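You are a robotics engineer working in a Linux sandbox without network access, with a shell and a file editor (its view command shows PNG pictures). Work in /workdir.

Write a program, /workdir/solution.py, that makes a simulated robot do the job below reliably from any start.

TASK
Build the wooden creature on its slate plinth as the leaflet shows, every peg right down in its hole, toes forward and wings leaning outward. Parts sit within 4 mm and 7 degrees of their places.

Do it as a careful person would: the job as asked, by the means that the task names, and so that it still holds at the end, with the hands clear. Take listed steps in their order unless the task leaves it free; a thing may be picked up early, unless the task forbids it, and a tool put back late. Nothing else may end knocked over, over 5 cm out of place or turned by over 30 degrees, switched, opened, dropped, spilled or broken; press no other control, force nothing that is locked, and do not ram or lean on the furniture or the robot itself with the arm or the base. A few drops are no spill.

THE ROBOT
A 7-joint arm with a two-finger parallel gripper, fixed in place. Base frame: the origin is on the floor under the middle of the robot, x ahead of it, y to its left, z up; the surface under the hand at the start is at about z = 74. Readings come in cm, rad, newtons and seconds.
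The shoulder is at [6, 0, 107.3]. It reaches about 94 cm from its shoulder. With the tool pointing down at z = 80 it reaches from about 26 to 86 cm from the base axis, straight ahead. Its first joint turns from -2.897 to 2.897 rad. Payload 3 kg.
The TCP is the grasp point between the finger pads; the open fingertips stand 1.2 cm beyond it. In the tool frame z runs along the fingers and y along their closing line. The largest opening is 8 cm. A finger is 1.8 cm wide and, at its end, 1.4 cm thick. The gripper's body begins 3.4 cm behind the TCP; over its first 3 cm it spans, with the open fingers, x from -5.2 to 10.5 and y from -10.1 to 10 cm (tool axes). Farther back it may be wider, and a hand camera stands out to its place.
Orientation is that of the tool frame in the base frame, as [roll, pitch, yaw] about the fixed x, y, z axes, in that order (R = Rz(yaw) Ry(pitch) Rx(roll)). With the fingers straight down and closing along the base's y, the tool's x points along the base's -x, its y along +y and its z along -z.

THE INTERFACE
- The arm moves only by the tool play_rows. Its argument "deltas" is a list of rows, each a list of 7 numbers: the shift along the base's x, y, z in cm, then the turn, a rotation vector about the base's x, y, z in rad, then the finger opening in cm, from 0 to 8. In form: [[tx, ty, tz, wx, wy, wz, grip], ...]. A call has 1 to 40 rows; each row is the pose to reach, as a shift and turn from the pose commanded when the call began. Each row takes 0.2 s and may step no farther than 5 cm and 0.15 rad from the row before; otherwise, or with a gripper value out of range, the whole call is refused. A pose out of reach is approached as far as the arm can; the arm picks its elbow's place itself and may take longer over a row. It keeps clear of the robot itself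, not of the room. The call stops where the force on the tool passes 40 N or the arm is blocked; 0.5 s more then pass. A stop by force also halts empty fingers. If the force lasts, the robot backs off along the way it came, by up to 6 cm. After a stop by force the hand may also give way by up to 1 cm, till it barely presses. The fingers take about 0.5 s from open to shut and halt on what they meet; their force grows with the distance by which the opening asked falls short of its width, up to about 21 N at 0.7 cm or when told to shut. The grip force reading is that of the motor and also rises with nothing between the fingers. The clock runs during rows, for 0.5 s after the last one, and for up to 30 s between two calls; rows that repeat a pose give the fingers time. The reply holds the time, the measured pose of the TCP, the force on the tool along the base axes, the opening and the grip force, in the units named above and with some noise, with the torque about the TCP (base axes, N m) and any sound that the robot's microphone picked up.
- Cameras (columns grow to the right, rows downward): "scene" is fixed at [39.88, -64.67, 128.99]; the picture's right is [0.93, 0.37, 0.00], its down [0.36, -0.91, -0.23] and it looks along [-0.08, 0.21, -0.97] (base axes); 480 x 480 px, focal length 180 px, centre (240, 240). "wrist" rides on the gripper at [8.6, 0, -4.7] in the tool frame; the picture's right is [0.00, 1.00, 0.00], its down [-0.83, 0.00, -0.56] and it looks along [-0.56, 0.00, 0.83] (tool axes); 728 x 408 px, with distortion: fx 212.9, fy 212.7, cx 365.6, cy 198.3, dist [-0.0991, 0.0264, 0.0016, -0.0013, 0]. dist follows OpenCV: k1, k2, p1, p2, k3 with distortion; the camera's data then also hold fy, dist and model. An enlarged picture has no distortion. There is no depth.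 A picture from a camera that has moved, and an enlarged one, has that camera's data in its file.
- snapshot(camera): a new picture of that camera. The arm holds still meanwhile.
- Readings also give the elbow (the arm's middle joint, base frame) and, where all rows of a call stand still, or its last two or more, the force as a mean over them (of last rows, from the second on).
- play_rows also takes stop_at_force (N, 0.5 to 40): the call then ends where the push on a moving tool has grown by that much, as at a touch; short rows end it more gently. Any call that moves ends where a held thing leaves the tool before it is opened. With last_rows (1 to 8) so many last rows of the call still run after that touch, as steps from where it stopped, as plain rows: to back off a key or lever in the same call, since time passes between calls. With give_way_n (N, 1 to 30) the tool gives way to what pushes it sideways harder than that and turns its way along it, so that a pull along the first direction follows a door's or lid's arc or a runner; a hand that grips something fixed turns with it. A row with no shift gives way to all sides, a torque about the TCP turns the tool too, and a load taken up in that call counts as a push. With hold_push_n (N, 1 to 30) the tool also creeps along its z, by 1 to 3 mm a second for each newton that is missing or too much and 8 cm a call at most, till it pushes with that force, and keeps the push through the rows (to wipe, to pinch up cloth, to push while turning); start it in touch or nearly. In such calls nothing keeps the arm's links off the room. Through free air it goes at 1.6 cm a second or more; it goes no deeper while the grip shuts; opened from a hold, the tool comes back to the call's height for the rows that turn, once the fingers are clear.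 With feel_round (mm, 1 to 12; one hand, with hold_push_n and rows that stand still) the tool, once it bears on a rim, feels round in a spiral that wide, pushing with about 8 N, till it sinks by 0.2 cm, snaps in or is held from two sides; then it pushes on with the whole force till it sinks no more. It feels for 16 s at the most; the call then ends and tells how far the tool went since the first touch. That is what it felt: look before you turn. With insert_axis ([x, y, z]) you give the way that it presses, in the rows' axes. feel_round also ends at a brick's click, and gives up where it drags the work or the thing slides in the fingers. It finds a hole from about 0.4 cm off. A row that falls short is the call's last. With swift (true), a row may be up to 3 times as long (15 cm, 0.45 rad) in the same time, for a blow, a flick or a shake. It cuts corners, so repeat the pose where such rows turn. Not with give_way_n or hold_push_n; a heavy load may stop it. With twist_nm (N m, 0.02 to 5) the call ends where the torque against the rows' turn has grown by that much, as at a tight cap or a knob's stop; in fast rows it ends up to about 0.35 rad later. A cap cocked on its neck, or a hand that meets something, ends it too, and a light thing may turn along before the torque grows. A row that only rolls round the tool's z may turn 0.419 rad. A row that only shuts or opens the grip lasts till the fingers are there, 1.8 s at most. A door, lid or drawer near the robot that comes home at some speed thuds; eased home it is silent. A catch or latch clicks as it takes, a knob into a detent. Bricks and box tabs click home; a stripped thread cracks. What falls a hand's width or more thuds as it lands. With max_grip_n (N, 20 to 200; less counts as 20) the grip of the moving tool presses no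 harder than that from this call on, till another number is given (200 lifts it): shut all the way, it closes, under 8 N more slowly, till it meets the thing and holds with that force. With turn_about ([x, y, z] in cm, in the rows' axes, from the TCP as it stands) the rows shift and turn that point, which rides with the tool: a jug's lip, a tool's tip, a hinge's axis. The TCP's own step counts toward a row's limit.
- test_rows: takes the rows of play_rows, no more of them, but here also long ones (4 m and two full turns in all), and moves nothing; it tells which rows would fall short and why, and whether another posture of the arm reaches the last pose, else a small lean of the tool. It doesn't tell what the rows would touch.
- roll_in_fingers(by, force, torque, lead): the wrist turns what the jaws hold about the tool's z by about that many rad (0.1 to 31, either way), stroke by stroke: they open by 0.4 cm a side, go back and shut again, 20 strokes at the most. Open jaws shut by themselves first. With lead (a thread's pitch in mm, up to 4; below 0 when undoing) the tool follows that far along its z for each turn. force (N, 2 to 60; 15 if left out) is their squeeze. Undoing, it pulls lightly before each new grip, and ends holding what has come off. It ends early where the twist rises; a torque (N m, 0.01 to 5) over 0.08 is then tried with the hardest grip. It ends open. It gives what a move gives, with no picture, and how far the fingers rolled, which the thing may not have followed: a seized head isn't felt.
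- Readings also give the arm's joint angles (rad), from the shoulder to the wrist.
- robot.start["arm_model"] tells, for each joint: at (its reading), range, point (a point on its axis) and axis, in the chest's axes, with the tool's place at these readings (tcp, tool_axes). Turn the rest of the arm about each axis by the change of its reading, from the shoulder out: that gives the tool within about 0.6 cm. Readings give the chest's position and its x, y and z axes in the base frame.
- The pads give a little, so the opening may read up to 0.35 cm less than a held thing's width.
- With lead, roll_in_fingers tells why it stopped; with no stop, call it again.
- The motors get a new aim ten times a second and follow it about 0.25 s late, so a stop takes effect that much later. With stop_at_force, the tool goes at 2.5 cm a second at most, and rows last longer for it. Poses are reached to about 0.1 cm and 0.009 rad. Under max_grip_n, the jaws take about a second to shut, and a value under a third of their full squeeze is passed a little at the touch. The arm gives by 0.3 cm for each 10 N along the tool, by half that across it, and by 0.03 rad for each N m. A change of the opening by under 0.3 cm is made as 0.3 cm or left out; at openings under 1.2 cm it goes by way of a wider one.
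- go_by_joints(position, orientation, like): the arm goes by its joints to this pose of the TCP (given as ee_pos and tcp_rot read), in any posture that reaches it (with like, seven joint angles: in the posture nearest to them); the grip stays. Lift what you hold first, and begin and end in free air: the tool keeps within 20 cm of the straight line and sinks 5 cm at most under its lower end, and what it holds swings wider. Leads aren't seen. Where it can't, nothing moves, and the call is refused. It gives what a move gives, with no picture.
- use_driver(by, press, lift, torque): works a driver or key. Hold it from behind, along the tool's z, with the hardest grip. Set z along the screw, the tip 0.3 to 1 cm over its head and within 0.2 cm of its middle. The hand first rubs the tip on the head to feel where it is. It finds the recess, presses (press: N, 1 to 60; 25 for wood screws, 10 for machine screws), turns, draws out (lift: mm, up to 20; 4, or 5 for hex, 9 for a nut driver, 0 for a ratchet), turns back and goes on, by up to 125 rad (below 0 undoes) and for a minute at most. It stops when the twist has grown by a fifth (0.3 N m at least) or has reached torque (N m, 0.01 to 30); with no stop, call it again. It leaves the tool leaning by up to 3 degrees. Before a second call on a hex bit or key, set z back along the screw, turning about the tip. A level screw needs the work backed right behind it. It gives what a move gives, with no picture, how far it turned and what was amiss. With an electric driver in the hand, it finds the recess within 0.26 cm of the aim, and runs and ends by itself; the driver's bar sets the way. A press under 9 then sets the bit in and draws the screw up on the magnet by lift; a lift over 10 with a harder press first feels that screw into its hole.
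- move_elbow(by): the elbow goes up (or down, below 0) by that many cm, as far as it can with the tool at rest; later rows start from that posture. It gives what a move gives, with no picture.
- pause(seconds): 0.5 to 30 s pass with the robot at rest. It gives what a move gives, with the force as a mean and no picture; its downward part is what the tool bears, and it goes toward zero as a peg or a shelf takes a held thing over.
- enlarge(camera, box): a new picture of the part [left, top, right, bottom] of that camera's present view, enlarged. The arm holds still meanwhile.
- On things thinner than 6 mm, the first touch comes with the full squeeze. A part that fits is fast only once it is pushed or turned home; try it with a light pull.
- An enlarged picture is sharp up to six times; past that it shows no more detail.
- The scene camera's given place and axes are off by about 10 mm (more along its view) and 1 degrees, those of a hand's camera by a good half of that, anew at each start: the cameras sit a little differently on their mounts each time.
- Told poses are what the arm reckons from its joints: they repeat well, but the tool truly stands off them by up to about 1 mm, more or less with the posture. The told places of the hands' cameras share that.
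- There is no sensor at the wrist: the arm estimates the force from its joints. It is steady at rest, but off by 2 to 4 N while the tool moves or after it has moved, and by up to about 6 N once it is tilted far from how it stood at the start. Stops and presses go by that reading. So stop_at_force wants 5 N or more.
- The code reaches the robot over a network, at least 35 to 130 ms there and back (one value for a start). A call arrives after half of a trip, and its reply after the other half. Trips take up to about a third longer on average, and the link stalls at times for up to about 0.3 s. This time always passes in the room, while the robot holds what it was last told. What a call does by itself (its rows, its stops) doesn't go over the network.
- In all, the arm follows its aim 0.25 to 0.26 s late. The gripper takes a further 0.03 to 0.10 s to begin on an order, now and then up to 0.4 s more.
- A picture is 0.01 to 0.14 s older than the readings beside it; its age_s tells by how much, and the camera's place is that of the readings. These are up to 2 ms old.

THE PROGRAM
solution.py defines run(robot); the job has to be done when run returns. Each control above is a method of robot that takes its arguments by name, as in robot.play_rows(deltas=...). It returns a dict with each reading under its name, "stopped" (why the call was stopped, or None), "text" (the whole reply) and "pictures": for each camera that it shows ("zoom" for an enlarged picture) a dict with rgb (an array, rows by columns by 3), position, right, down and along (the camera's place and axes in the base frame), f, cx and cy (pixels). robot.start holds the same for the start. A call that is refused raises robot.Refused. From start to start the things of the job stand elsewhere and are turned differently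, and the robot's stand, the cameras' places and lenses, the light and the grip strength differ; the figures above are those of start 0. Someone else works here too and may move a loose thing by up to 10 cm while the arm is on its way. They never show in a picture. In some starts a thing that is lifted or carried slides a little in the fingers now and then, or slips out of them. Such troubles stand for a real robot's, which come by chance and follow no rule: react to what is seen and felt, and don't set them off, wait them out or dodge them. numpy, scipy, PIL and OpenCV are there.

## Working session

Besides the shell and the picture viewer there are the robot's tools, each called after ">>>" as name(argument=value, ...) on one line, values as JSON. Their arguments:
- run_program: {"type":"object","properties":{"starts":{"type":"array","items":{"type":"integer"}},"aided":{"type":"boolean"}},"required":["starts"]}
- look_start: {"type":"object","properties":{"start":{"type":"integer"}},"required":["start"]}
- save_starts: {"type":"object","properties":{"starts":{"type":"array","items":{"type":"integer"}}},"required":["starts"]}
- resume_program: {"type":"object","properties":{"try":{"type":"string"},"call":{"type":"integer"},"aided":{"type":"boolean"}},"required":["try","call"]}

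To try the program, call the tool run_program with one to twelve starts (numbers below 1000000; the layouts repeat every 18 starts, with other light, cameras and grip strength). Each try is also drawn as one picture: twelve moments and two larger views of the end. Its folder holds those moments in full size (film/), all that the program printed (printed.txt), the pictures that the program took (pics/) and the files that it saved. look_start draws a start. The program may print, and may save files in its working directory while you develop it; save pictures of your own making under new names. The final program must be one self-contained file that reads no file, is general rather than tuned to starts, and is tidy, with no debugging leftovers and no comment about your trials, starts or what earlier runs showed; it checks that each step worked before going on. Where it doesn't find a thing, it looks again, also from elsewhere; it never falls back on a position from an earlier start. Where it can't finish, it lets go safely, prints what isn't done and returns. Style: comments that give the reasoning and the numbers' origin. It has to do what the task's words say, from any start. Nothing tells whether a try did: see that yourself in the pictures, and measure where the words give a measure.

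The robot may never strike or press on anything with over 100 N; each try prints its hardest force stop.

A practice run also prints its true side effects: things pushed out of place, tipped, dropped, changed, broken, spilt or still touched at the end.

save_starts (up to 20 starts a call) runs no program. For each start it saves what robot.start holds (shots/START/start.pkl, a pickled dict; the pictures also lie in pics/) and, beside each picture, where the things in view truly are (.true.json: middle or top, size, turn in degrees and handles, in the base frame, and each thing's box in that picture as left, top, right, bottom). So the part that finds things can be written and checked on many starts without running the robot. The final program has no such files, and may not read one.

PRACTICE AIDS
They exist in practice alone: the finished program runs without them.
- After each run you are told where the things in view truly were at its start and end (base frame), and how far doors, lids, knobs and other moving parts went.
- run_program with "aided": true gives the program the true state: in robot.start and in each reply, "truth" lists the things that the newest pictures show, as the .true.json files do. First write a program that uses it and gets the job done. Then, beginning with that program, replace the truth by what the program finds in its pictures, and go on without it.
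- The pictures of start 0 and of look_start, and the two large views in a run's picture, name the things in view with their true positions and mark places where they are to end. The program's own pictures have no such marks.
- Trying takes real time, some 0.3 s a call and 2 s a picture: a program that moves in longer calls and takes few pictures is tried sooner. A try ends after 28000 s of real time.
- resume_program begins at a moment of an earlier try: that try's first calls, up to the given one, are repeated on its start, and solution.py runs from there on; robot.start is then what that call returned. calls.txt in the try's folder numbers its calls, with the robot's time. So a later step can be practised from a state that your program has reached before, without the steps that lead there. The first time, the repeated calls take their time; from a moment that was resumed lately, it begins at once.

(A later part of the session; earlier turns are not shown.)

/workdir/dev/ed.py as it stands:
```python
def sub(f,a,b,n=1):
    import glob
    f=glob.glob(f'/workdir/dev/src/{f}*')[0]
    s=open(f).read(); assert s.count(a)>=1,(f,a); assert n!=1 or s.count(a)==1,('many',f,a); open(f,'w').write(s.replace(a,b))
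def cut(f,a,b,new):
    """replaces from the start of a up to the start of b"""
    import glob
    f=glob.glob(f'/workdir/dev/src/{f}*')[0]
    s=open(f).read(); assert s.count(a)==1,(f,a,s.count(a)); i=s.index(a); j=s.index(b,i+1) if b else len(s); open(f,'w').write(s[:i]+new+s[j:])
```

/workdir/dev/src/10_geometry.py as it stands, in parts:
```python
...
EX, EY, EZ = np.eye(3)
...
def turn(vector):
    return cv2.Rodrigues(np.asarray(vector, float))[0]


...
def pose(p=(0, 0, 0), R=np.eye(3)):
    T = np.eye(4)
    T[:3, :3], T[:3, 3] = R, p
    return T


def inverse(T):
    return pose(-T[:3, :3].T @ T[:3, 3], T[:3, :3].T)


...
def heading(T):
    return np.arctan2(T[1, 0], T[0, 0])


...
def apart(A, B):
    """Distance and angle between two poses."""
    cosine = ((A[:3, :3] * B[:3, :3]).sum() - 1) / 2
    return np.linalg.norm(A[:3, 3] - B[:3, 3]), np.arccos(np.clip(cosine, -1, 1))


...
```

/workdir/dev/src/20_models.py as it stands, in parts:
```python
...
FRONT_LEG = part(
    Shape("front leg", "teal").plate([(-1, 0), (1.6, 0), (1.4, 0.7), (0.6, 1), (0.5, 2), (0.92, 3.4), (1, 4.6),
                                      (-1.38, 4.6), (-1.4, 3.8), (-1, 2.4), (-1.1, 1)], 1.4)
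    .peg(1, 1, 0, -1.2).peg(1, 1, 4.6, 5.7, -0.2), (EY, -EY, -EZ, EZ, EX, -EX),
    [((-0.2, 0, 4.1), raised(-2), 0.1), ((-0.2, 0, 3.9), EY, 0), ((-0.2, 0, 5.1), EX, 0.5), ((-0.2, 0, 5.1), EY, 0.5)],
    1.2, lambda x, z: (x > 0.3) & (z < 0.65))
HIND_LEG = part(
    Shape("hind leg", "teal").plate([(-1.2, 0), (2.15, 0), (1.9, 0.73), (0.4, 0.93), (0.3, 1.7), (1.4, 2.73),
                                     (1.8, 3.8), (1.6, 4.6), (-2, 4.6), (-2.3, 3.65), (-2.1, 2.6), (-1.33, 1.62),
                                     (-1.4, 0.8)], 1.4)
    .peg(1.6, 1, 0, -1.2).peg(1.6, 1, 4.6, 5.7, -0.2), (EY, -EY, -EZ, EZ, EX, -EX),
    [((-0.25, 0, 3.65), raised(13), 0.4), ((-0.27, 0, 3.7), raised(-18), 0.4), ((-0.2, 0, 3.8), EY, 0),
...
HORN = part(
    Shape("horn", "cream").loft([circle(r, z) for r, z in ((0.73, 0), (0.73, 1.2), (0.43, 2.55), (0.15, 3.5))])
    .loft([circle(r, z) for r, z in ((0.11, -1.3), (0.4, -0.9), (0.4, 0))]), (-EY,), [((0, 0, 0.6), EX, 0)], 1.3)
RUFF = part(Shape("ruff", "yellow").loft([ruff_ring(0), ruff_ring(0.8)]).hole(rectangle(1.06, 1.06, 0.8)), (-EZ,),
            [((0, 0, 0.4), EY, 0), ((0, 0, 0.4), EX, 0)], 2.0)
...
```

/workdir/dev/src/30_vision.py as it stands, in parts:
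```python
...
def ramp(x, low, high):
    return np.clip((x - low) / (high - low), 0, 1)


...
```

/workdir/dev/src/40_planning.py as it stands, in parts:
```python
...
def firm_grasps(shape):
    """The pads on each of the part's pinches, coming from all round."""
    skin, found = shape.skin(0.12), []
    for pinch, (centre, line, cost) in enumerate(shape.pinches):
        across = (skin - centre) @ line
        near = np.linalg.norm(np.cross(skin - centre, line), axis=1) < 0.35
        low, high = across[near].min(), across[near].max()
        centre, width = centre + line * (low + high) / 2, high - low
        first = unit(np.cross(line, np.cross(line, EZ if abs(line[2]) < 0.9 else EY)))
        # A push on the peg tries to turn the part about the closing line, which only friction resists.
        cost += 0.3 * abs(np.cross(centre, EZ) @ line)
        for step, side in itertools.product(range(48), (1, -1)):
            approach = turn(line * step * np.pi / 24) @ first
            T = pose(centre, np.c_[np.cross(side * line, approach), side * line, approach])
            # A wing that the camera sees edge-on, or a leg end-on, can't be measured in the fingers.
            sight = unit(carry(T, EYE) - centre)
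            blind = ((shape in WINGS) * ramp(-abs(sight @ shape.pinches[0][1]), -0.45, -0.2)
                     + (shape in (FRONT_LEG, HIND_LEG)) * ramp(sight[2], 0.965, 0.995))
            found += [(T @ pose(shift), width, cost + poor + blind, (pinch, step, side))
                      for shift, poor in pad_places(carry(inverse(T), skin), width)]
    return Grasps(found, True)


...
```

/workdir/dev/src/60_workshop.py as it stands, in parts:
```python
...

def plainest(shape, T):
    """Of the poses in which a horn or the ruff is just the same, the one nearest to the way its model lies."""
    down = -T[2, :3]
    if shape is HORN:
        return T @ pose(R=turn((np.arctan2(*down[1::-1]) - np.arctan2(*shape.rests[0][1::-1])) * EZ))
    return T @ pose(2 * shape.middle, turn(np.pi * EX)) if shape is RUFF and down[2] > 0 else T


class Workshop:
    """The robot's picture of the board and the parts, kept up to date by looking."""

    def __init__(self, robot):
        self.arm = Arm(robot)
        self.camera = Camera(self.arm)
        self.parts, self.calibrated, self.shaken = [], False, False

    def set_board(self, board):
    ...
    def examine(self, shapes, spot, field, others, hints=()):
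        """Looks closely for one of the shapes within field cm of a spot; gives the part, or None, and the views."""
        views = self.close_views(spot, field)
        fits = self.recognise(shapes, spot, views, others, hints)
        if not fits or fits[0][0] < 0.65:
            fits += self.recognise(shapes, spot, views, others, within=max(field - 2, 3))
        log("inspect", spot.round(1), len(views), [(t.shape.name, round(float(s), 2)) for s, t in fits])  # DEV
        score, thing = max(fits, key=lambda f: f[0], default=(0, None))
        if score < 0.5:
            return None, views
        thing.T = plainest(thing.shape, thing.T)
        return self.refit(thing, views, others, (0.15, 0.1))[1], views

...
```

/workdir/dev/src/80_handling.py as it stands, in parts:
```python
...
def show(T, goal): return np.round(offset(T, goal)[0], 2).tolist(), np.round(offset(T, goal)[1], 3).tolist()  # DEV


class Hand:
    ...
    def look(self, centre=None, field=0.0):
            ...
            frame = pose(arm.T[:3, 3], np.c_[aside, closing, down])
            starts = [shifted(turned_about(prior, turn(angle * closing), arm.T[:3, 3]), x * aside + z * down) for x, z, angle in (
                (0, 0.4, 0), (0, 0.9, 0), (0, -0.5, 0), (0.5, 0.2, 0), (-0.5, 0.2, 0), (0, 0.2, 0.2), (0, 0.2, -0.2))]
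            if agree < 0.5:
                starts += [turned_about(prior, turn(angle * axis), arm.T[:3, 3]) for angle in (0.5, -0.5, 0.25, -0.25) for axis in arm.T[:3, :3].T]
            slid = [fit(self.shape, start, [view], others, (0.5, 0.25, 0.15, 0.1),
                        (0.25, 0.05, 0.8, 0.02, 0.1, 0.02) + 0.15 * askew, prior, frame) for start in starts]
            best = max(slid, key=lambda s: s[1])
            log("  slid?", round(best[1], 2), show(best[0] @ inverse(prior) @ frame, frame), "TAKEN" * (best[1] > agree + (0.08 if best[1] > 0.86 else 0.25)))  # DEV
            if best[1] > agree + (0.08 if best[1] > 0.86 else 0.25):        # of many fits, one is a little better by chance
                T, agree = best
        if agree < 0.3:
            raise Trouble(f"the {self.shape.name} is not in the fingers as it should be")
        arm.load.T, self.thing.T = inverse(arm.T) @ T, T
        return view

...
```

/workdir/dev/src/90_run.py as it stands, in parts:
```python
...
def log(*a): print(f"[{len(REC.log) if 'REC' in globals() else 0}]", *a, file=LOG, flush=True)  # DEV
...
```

```bash
cd /workdir/dev; cat > e.py <<'EOF'
from ed import *
cut('60','def plainest(','class Workshop','''def plainest(shape, T, board):
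    """Of the poses in which a horn or the ruff is just the same, the one nearest to the way its model lies."""
    if shape is HORN:
        return T @ pose(R=turn((np.arctan2(*-T[2, 1::-1]) - np.arctan2(*shape.rests[0][1::-1])) * EZ))
    if shape is RUFF:
        upright = T @ pose(2 * shape.middle, turn(np.pi * EX)) if T[2, 2] < 0 else T
        quarters = np.round((heading(board) - heading(upright)) / (np.pi / 2))
        return upright @ pose(R=turn(quarters * np.pi / 2 * EZ))
    return T


''')
sub('60','plainest(thing.shape, thing.T)','plainest(thing.shape, thing.T, self.board)')
sub('40','+ (shape in (FRONT_LEG, HIND_LEG)) * ramp(sight[2], 0.965, 0.995))','+ (shape in (FRONT_LEG, HIND_LEG)) * 2 * ramp(sight[2], 0.965, 0.995))')
cut('80','''            log("  slid?"''','''                T, agree = best''','''            # Of many fits, one is a little better by chance, the more so if it is also turned.
            lead = 0.08 if best[1] > 0.86 else 0.16 if apart(best[0], T)[1] < 0.04 else 0.25
            log("  slid?", round(best[1], 2), show(best[0] @ inverse(prior) @ frame, frame), "TAKEN" * (best[1] > agree + lead))  # DEV
            if best[1] > agree + lead:
''')
EOF
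PYTHONPATH=. python e.py; grep -n "plainest" src/*.py; cat src/10_geometry.py
```

```text
src/60_workshop.py:8:def plainest(shape, T, board):
src/60_workshop.py:226:        thing.T = plainest(thing.shape, thing.T, self.board)
"""Builds the wooden creature on its slate plinth, in the order of the leaflet.

Every part has a measured model. The wrist camera is calibrated on the plinth, the parts are
found by colour and their models are fitted to the pictures' edges. For each part a grasp is
chosen that is clear of everything both where it lies and where it goes; if there is none, the
part is first stood in its holder on the parts board or laid down anew. Its place in the fingers
is measured before it is set in, and its seat is checked afterwards.

Units: cm, rad, N. Poses are 4 x 4 matrices. A part's own frame has x toward the creature's nose,
y to its left and z up, and its origin is where the part bears on the one below it.
"""
import collections
import contextlib
import functools
import itertools
import sys

import cv2
import numpy as np
from scipy.ndimage import grey_dilation
from scipy.optimize import least_squares
from scipy.spatial import ConvexHull
from scipy.spatial.transform import Rotation

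EX, EY, EZ = np.eye(3)


class Trouble(Exception):
    """A step did not work; the caller may try it another way."""


# ---------------------------------------------------------------------------- geometry

def unit(v):
    v = np.asarray(v, float)
    return v / np.maximum(np.linalg.norm(v, axis=-1, keepdims=True), 1e-12)


def turn(vector):
    return cv2.Rodrigues(np.asarray(vector, float))[0]


def turn_vector(R):
    return Rotation.from_matrix(R).as_rotvec()


def turn_onto(a, b):
    """The shortest turn that takes direction a onto direction b."""
    axis = np.cross(a, b)
    if np.linalg.norm(axis) < 1e-9:
        axis = np.cross(a, np.eye(3)[np.argmin(np.abs(a))])
    return turn(unit(axis) * np.arccos(np.clip(np.dot(unit(a), unit(b)), -1, 1)))


def level(azimuth):
    return np.array([np.cos(azimuth), np.sin(azimuth), 0])


def pose(p=(0, 0, 0), R=np.eye(3)):
    T = np.eye(4)
    T[:3, :3], T[:3, 3] = R, p
    return T


def inverse(T):
    return pose(-T[:3, :3].T @ T[:3, 3], T[:3, :3].T)


def carry(T, points):
    return np.asarray(points) @ T[:3, :3].T + T[:3, 3]


def shifted(T, by):
    return pose(T[:3, 3] + by, T[:3, :3])


def turned_about(T, R, centre):
    return pose(centre + R @ (T[:3, 3] - centre), R @ T[:3, :3])


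def heading(T):
    return np.arctan2(T[1, 0], T[0, 0])


def between(A, B, t):
    R = turn(t * turn_vector(B[:3, :3] @ A[:3, :3].T)) @ A[:3, :3]
    return pose(A[:3, 3] + t * (B[:3, 3] - A[:3, 3]), R)


def apart(A, B):
    """Distance and angle between two poses."""
    cosine = ((A[:3, :3] * B[:3, :3]).sum() - 1) / 2
    return np.linalg.norm(A[:3, 3] - B[:3, 3]), np.arccos(np.clip(cosine, -1, 1))


def convex_pieces(outline):
    """Cuts a counter-clockwise polygon into convex ones; gives lists of its corner numbers."""
    def left(a, b, c):
        (ux, uy), (vx, vy) = outline[b] - outline[a], outline[c] - outline[a]
        return ux * vy - uy * vx

    def split(ring):
        n = len(ring)
        hollow = [k for k in range(n) if left(ring[k - 1], ring[k], ring[(k + 1) % n]) < -1e-9]
        if not hollow:
            return [ring]
        ring = ring[hollow[0]:] + ring[:hollow[0]]
        a = ring[0]
        for k in sorted(range(2, n - 1), key=lambda k: np.linalg.norm(outline[ring[k]] - outline[a])):
            b = ring[k]
            inward = left(a, ring[1], b) > 0 or left(ring[-1], a, b) > 0
            crossed = any(left(a, b, c) * left(a, b, d) < 0 and left(c, d, a) * left(c, d, b) < 0
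                          for c, d in zip(ring, ring[1:] + [a]))
            if inward and not crossed:
                return split(ring[:k + 1]) + split(ring[k:] + [a])
        return [ring]
    return split(list(range(len(outline))))


def rectangle(length, width, z, x=0.0, y=0.0):
    return np.array([[x + sx * length / 2, y + sy * width / 2, z]
                     for sx, sy in ((1, -1), (1, 1), (-1, 1), (-1, -1))])


def circle(radius, z, x=0.0, y=0.0, n=20):
    a = np.arange(n) * 2 * np.pi / n
    return np.c_[x + radius * np.cos(a), y + radius * np.sin(a), np.full(n, z)]


def section(x, half, low, high, bevel=None):
    """A cross-section at x: a rectangle, or an octagon with its corners cut by bevel = (across, up)."""
    side = [(half, low), (half, high)]
    if bevel:
        side = [(half - bevel[0], low), (half, low + bevel[1]), (half, high - bevel[1]), (half - bevel[0], high)]
    return np.array([(x, y, z) for y, z in side] + [(x, -y, z) for y, z in side[::-1]])


def thinned(points, step):
    return points[np.unique(np.round(points / step), axis=0, return_index=True)[1]]


class Shape:
    """A rigid thing: convex pieces (to draw it and to hide things) and the edges that show.

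    An edge is an OUTLINE, seen where one of its two faces is turned away from the camera, a RIM,
    where a face meets a dark hole, or a SEAM, where a peg leaves the painted wood.
    """
    OUTLINE, RIM, SEAM = range(3)

    def __init__(self, name, colour):
        self.name, self.colour, self.pieces, self.edges, self.peg_length = name, colour, [], [], 0.0

    def _edge(self, a, b, n1, n2, kind, colour, rounding=0.0):
        self.edges.append((a, b, n1, n2, kind, colour or self.colour, rounding))

    def loft(self, rings, colour=None, rounding=0.0, pieces=None):
        """A solid through rings of corresponding corners, each counter-clockwise about the way on."""
        rings = np.asarray(rings, float)
        ahead = np.roll(rings, -1, 1)
        sides = unit(np.cross(ahead[1:] - rings[:-1], rings[1:] - ahead[:-1]))
        caps = unit(np.cross(rings, ahead).sum(1))
        faces = np.concatenate([-caps[:1, None] + 0 * sides[:1], sides, caps[-1:, None] + 0 * sides[:1]])
        for i, k in np.ndindex(rings.shape[:2]):
            self._edge(rings[i, k], ahead[i, k], faces[i, k], faces[i + 1, k], self.OUTLINE, colour, rounding)
            if i:
                self._edge(rings[i - 1, k], rings[i, k], faces[i, k - 1], faces[i, k], self.OUTLINE, colour, rounding)
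        for corners in pieces or [slice(None)]:
            self.pieces.append((rings[:, corners].reshape(-1, 3), colour or self.colour))
        return self

    def box(self, xs, ys, zs, colour=None):
        return self.loft([rectangle(np.ptp(xs), np.ptp(ys), z, np.mean(xs), np.mean(ys)) for z in zs], colour)

    def plate(self, outline, thickness, colour=None, lean=0.0):
        """A counter-clockwise (x, z) outline sawn from a board; lean is its shift in y per cm of height."""
        outline = np.asarray(outline, float)
        x, z = outline.T
        rings = [np.c_[x, side * thickness / 2 + lean * z, z] for side in (1, -1)]
        return self.loft(rings, colour, 0.08, convex_pieces(outline))

    def peg(self, length, width, root, tip, x=0.0):
        """A square peg from height root to height tip; its end is chamfered by 0.18 over 0.25 cm."""
        rings = [rectangle(length, width, root, x), rectangle(length, width, tip - np.sign(tip - root) * 0.25, x),
                 rectangle(length - 0.36, width - 0.36, tip, x)]
        self.loft(rings if tip > root else rings[::-1], "peg")
        for a, b in zip(rings[0], np.roll(rings[0], -1, 0)):
            self._edge(a, b, unit(np.cross(b - a, EZ)), np.sign(root - tip) * EZ, self.SEAM, "peg")
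        return self

    def hole(self, ring):
        for a, b in zip(ring, np.roll(ring, -1, 0)):
            self._edge(a, b, EZ, unit(np.cross(EZ, b - a)), self.RIM, None)
        return self

    def done(self, step=0.15, pale=None):
        """Samples the edges and works out the pieces' planes. pale(x, z) tells where teal gives way to cream."""
        a, b, n1, n2, kind, colour, rounding = map(np.array, zip(*self.edges))
        counts = np.ceil(np.linalg.norm(b - a, axis=1) / step).astype(int)
        k = np.repeat(np.arange(len(a)), counts)
        t = np.concatenate([(np.arange(n) + 0.5) / n for n in counts])[:, None]
        at, colour = a[k] + t * (b - a)[k], colour[k]
        if pale:
            colour = np.where(pale(at[:, 0], at[:, 2]) & (colour == "teal"), "any", colour)
        self.samples = dict(at=at, along=unit(b - a)[k], n1=n1[k], n2=n2[k], kind=kind[k], colour=colour,
                            rounding=rounding[k])
        self.hulls = [ConvexHull(p) for p, _ in self.pieces]
        self.planes = [np.unique(h.equations.round(5), axis=0) for h in self.hulls]
        self.corners = np.vstack([p for p, _ in self.pieces])
        self.patches = self.pieces
        self.middle = (self.corners.min(0) + self.corners.max(0)) / 2
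        self.radius = np.linalg.norm(self.corners - self.middle, axis=1).max()
        cones = np.array([[*h.points[k], h.points.mean(0)] for h in self.hulls for k in h.simplices])
        self.centre_of_mass = np.average(cones.mean(1), 0, np.abs(np.linalg.det(cones[:, :3] - cones[:, 3:])))
        return self

    @functools.lru_cache(maxsize=None)
    def skin(self, step):
        """Points on the surface, about a step apart."""
        points = []
        for hull in self.hulls:
            for corners in hull.points[hull.simplices]:
                n = int(1.5 * np.linalg.norm(corners - np.roll(corners, 1, 0), axis=1).max() / step) + 1
                i, j = np.triu_indices(n + 1)
                points.append(np.c_[i, j - i, n - j] / n @ corners)
        return np.vstack([self.corners, thinned(np.vstack(points), step)])

    def resting(self, down):
        """The way down once the shape is laid on a flat top with about that side down."""
        planes = ConvexHull(self.corners).equations
        height = -(planes[:, :3] @ self.centre_of_mass + planes[:, 3])
        for _ in range(4):      # it topples from facet to facet of its hull, toward the one below its weight
            down = planes[np.argmax(planes[:, :3] @ down / height), :3]
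        return down

    def hides(self, eye, points, slack=0.03):
        """Which points are hidden from the eye by this shape (all in its own frame)."""
        hidden = np.zeros(len(points), bool)
        for planes in self.planes:
            d0 = points @ planes[:, :3].T + planes[:, 3] + slack
            d1 = planes[:, :3] @ eye + planes[:, 3] + slack
            t = d0 / np.where(np.abs(d0 - d1) < 1e-9, 1e-9, d0 - d1)
            enter = np.where(d0 > 0, np.where(d1 > 0, 2, t), 0).max(1)
            leave = np.where((d0 <= 0) & (d1 > 0), t, 1).min(1)
            hidden |= enter < leave
        return hidden


class Thing:
    """A shape and where it is. into is the thing that its peg stands in; takes are a holder's parts."""

    def __init__(self, shape, T, into=None, takes=()):
        self.shape, self.T, self.into, self.takes, self.seat = shape, T, into, takes, None

    @property
    def middle(self):
        return carry(self.T, self.shape.middle)


def joined(things, step):
    """Several things as one shape, in the first one's frame."""
    whole = Shape("whole", "any")
    for thing in things:
        T = inverse(things[0].T) @ thing.T
        whole.pieces += [(carry(T, corners), colour) for corners, colour in thing.shape.pieces]
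        whole.edges += [(*carry(T, [a, b]), T[:3, :3] @ n1, T[:3, :3] @ n2, *rest) for a, b, n1, n2, *rest in thing.shape.edges]
    return whole.done(step)
```

```bash
cd /workdir/dev; cat src/50_arm.py
```

```text
# ---------------------------------------------------------------------------- moving the arm

DOWN = np.diag([-1.0, 1.0, -1.0])       # fingers down; the wrist camera is on the robot's side and looks outward


def radial(point):
    return np.arctan2(point[1], point[0] - Kinematics.SHOULDER[0])


def glide(A, B, extra=0):
    """The straight way between two poses, as a function of its share; extra adds full turns of the wrist."""
    swing = turn_onto(A[:3, 2], B[:3, 2])
    roll = turn_vector(A[:3, :3].T @ swing.T @ B[:3, :3])[2]
    roll -= 2 * np.pi * np.sign(roll) * extra
    swing = turn_vector(swing)

    def way(t):
        return pose(A[:3, 3] + t * (B[:3, 3] - A[:3, 3]), turn(t * swing) @ A[:3, :3] @ turn(t * roll * EZ))
    way.length, way.angle = apart(A, B)[0], np.hypot(np.linalg.norm(swing), roll)
    return way


def chain(poses):
    return [glide(A, B) for A, B in zip(poses, poses[1:])]


def stepped(ways, length, angle, eased=False):
    """Poses along the ways, no farther apart than length and angle."""
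    poses = []
    for way in ways:
        n = int(np.ceil(max(way.length / length, way.angle / angle) * (1.25 if eased else 1)))
        t = np.arange(1, n + 1) / max(n, 1)
        poses += map(way, t - np.sin(2 * np.pi * t) / (8 * np.pi) if eased else t)
        poses += [way(1)] * (eased and n > 0)       # the arm lags, so it would cut the corner without this
    return poses


class Arm:
    def __init__(self, robot):
        self.robot, self.kinematics = robot, Kinematics(robot.start)
        self.grip = min(robot.start["opening"], 8)
        self.load = None        # what is held: a Thing whose pose is in the tool frame
        self.note(robot.start)

    def note(self, reply):
        self.T = pose(reply["ee_pos"], Rotation.from_euler("xyz", reply["tcp_rot"]).as_matrix())
        self.q, self.force = np.array(reply["joint angles"]), np.array(reply["wrist_force"])
        self.opening, self.stopped = reply["opening"], reply["stopped"]

    def rows(self, poses):
        """Rows count from the measured pose, so that each call makes up for what the last fell short by."""
        return [[*map(float, P[:3, 3] - self.T[:3, 3]), *map(float, turn_vector(P[:3, :3] @ self.T[:3, :3].T)),
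                 float(self.grip)] for P in poses]

    def play(self, poses, **options):
        """Goes through the poses; tells whether it got to the end without a stop."""
        while poses:
            count = next((k for k, P in enumerate(poses) if k == 40 or apart(P, self.T)[1] > 2.8), len(poses))
            self.note(self.robot.play_rows(deltas=self.rows(poses[:count]), **options))
            if self.stopped or apart(self.T, poses[count - 1])[0] > 1:
                return False
            poses = poses[count:]
        return True

    def move(self, T, step=2.0, **options):
        return self.play(stepped([glide(self.T, T)], step, 0.1) or [T], **options)

    def settle(self, T, point=(0, 0, 0)):
        """Brings a point of the tool to where T puts it. The joints stick within about 0.5 mm of their aim."""
        force = self.force
        for _ in range(4):
            miss = carry(T, point) - carry(self.T, point)
            if np.linalg.norm(self.force - force) > 5:      # something is in the way
                return
            if apart(self.T, T)[1] > 0.012:
                self.move(T)
            elif np.linalg.norm(miss) > 0.04:
                self.move(shifted(self.T, 0.75 * miss))

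        self.grip = np.clip(opening, 0, 8)
        self.play([self.T] * 2)

    def room(self, poses, heights):
        room = heights.gripper_room(poses, self.opening if self.load else max(self.grip, self.opening))
        if self.load:
            room = np.minimum(room, heights.room(poses, carry(self.load.T, self.load.shape.skin(0.4))))
        return room

    def follow(self, q, ways):
        """The postures that the arm will pass through on the ways; None if it gets stuck."""
        postures = [q]
        for P in stepped(ways, 4, 0.25):
            (q,), (there,) = self.kinematics.solve(P[None], q[None], 6)
            if not there:
                return None
            postures.append(q)
        return np.array(postures)

    def passable(self, ways, heights):
        postures = self.follow(self.q, ways)
        return postures is not None and np.isfinite(self.kinematics.strain(postures, heights).max())

    def plan_way(self, goal, heights, then, extra):
        """Up, across and down, no higher than needed. Gives a cost, the three ways, and whether to raise the elbow."""
        start, kinematics = self.T, self.kinematics
        ends = np.clip(self.room([start, goal], heights).min(), 0.5, 1.5)
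        hanging = np.vstack([HAND.corners, FINGER.corners] + [carry(load.T, load.shape.corners) for load in [self.load] if load])
        onward = chain([goal, *then])
        for rise in (0, 2, 4, 6, 8, 10, 13, 16, 19, 22, 26, 30):
            z = min(start[2, 3], goal[2, 3]) + rise
            corners = [shifted(T, EZ * max(0, z - T[2, 3])) for T in (start, goal)]
            ways = [glide(start, corners[0]), glide(*corners, extra), glide(corners[1], goal)]
            # A long way leads above all loose parts (7 cm), for one may have been moved since it was seen.
            if ways[1].length > 15 and min(carry(T, hanging)[:, 2].min() for T in corners) < MAT + 7.5:
                continue
            if self.room([corners[0]] + stepped(ways[1:2], 1.5, 0.1), heights).min() < (1.5 if rise else ends):
                continue
            up = self.follow(self.q, ways[:1])
            across = None if up is None or ways[1].angle > 5.8 else self.follow(up[-1], ways[1:2])
            if across is None:
                return None
            if not np.isfinite(kinematics.strain(across, heights).max()):
                continue
            # The elbow drifts aside as the arm moves about. Raised, it is where the planning takes it to be.
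            (raised,), (fine,) = kinematics.solve(corners[1][None], across[-1:], 16, elbow_up=True)
            options = []
            for q, effort in [(across[-1], 0.3 * abs(raised[2] - across[-1, 2])), (raised, 0.06)][:1 + fine]:
                down = self.follow(q, ways[2:] + onward)
                if down is not None:
                    strains = kinematics.strain(np.vstack([(q + across[-1]) / 2, down]), heights)
                    options.append(((strains.max() + strains[-1]) / 2 + effort + 0.2 * ways[1].angle, ways, q is raised))
            return min(options, key=lambda option: option[0], default=None)
        return None

    def in_reach(self, poses):
        """The robot's own verdict."""
        poses = poses[::-1][::len(poses) // 38 + 1][::-1]
        return not poses or "fall short" not in self.robot.test_rows(deltas=self.rows(poses))["text"]

    def run_along(self, ways, onward=()):
        if not self.in_reach(stepped([*ways, *onward], 8, 0.4)):
            return False
        if not self.play(stepped(ways, 3.0 if self.load else 4.5, 0.14, eased=True)):
            raise Trouble(f"the arm was stopped on its way ({self.stopped})")
        return True

    def go_by_rows(self, goal, heights, then=()):
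        """Tries the wrist's turn both ways round; then are poses that have to be in reach afterwards."""
        options = []
        for extra in (0, 1):
            if not options or options[0][0] > 1.5:
                options += filter(None, [self.plan_way(goal, heights, then, extra)])
        cost, ways, raise_elbow = min(options, key=lambda option: option[0], default=(np.inf, None, None))
        if not np.isfinite(cost):
            return False
        onward = chain([goal, *then])
        if not raise_elbow:
            return self.run_along(ways, onward)
        if not self.run_along(ways[:2]):
            return False
        before = self.q, self.T  # DEV
        self.note(self.robot.move_elbow(by=30))
        log("    elbow", np.round([before[0][2], self.q[2], self.kinematics.solve(self.T[None], before[0][None], 16, True)[0][0, 2]], 2), np.round(apart(before[1], self.T), 2), self.stopped or "")  # DEV
        return self.passable(ways[2:] + onward, heights) and self.run_along(ways[2:], onward)

    def way_out(self, T, q, heights):
        """Small steps from a cramped or far-flung pose to one high above the things, with the fingers down.

        Of all ways to go on, the ten most promising are kept. Gives the poses, and the posture at their end.
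        """
        def steps(T, room):
            inward, upright = -level(radial(T[:3, 3])), turn_vector(turn_onto(T[:3, 2], -EZ))
            aside, upright = np.cross(EZ, inward), turn(upright * 0.12 / max(np.linalg.norm(upright), 0.12))
            # While the fingers are still among things, there is but one safe way.
            ways = (EZ, -T[:3, 2], inward, inward + EZ, aside, -aside, 0 * EZ) if room else [EZ if self.load else -T[:3, 2]]
            return [pose(T[:3, 3] + 2 * unit(way), R @ T[:3, :3]) for R in (np.eye(3), upright) for way in ways]

        paths, postures, rooms, seen = [[T]], q[None], self.room([T], heights), set()
        for _ in range(60):
            parent, poses = map(np.array, zip(*[(k, step) for k, path in enumerate(paths) for step in steps(path[-1], rooms[k])]))
            postures, there = self.kinematics.solve(poses, postures[parent], 6)
            rooms, before = self.room(poses, heights), rooms[parent]
            left = (np.maximum(110 - poses[:, 2, 3], 0) + 10 * np.maximum(np.arccos(np.clip(-poses[:, 2, 2], -1, 1)) - 0.6, 0)
                    + np.maximum(np.linalg.norm(poses[:, :2, 3] - Kinematics.SHOULDER[:2], axis=1) - 60, 0))
            costs = left + 2 * self.kinematics.strain(postures, heights) + 4 * np.maximum(1.5 - rooms, 0)
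            kept = []
            for k in np.argsort(costs):
                place = tuple(np.round(poses[k, :3, 2:] * (15, 1)).ravel())
                if there[k] and costs[k] < np.inf and rooms[k] >= min(before[k], 0.5) and place not in seen and len(kept) < 10:
                    kept.append(k)
                    seen.add(place)
            if not kept:
                break
            paths, postures, rooms = [paths[parent[k]] + [poses[k]] for k in kept], postures[kept], rooms[kept]
            if left[kept[0]] == 0:
                return paths[0], postures[0]
        raise Trouble("the arm finds no way")

    def go_up(self, heights):
        if not self.play(self.way_out(self.T, self.q, heights)[0]):
            raise Trouble(f"the arm was stopped on its way up ({self.stopped})")

    def go_by_joints(self, posture, T=None):
        """This may stray 20 cm sideways and 5 cm down, so it is done high up only."""
        if T is None:
            T = pose(*(values[0] for values in self.kinematics.forward(posture[None])[:2]))
        try:
            self.note(self.robot.go_by_joints(position=T[:3, 3].tolist(), like=posture.tolist(),
                                              orientation=Rotation.from_matrix(T[:3, :3]).as_euler("xyz").tolist()))
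        except self.robot.Refused:
            return False
        if self.stopped:
            raise Trouble(f"the arm was stopped as it changed its posture ({self.stopped})")
        return True

    def way_in(self, way, heights, then):
        """The way, if the arm can follow it. It may be bent aside, to lead the wrist round its stretched posture."""
        axis, shares = level(radial(way[-1][:3, 3])), np.sin(np.linspace(0, 1.2, len(way)).clip(0, 1) * np.pi)
        for bend in (0, 0.3, -0.3, 0.6, -0.6):
            bent = [self.T] + [turned_about(T, turn(bend * share * axis), T[:3, 3]) for T, share in zip(way, shares)]
            if (np.all(self.room(bent[1:], heights) >= np.minimum(self.room(way, heights), 1.5))
                    and self.passable(chain([*bent, *then]), heights)):
                log("    bend", bend)  # DEV
                return stepped(chain(bent), 2.5, 0.13)
        raise Trouble("the arm finds no way in")

    def travel(self, goal, heights, then=()):
        """Goes to the goal, if need be by way of a place high above the things and a change of posture there."""
        if self.go_by_rows(goal, heights, then):
            return
        log("    by way out")  # DEV
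        way, posture = self.way_out(goal, self.kinematics.reach([goal], heights)[0][0], heights)
        self.go_up(heights)
        if self.go_by_rows(goal, heights, then):
            return
        way = way[::-1]
        if not self.go_by_rows(way[0], heights, [*way[1:], *then]):
            log("    by joints")  # DEV
            # With the upper arm upright and the hand 35 cm over the table, the shoulder can unwind without a swing.
            upright = [q * (1, 0, 1, 0, 0, 0, 1) + (0, 0, 0, 1.9, 0, 1.1, 0) for q in (self.q, posture)]
            if not (self.go_by_joints(posture, way[0]) or all(map(self.go_by_joints, upright)) and self.go_by_joints(posture, way[0])):
                raise Trouble("the arm can't change its posture")
        if not self.play(self.way_in(way, heights, then)):
            raise Trouble(f"the arm was stopped on its way ({self.stopped})")

    def blockers(self):
        return [Thing(PALM, self.T)] + [Thing(FINGER, self.T @ F) for F in finger_poses(self.opening)]


class Camera:
    """The wrist camera, with its true mount and its colour balance."""

    def __init__(self, arm):
        self.arm, self.lens = arm, arm.robot.start["pictures"]["wrist"]
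        self.told = inverse(arm.T) @ View(self.lens).told
        self.mount, self.grey = np.eye(4), np.full(3, 130.0)

    def shoot(self, target, field):
        """An enlarged picture of field cm to all sides of the target."""
        lens, (height, width) = self.lens, self.lens["rgb"].shape[:2]
        x, y, depth = carry(inverse(self.arm.T @ self.told @ self.mount), target)
        off = np.array([x, y]) / depth
        off *= 1 + lens["dist"][0] * (off @ off) + lens["dist"][1] * (off @ off) ** 2
        half = np.clip(lens["f"] * field / depth, height / 12, height / 2) * np.array([width / height, 1])
        centre = np.clip(lens["f"] * off + (lens["cx"], lens["cy"]), half, (width, height) - half)
        reply = self.arm.robot.enlarge(camera="wrist", box=np.r_[centre - half, centre + half].round(1).tolist())
        return View(reply["pictures"]["zoom"], self.mount, self.grey, self.arm.blockers())

    def stand(self, target, sight, distance, R):
        """The tool's pose, turned as R, from which the camera sees the target along sight."""
        return pose(target - distance * sight - R @ (self.told @ self.mount)[:3, 3], R)

    def look(self, target, sight, distance, field, heights, turns=None):
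        """Sees the target along sight, with as little turning as may be; None if it can't be done."""
        if turns is None:
            turns = [self.arm.T[:3, :3]] + [turn((radial(target) + yaw) * EZ) @ turn(pitch * EY) @ DOWN
                                            for yaw in np.arange(-3, 5) * np.pi / 4 for pitch in (0, -0.35, 0.35)]
        seen = [sight @ R @ self.told[:3, :3] for R in turns]
        # The fingers fill the lower third of the picture.
        stands = [self.stand(target, sight, distance + more, R) for R, (x, y, z) in zip(turns, seen)
                  if abs(x) < 0.8 * z and -0.62 * z < y < 0.05 * z for more in (0, 4)]
        stands = [T for T, room in zip(stands, self.arm.room(stands, heights) if stands else ()) if room >= 1.5]
        if not stands:
            return None
        costs = self.arm.kinematics.reach(stands, heights)[1] + [
            0.8 * apart(T, self.arm.T)[1] + 0.1 * np.linalg.norm((T @ self.told)[:3, 3] - target) for T in stands]
        for k in np.argsort(costs)[:3]:
            try:
                if np.isfinite(costs[k]):
                    self.arm.travel(stands[k], heights)
                    return self.shoot(target, field)
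            except Trouble:
                pass
        return None


def slanting(azimuth, tilt):
    """A line of sight that leans from straight down toward the azimuth."""
    return np.sin(tilt) * level(azimuth) - np.cos(tilt) * EZ
```

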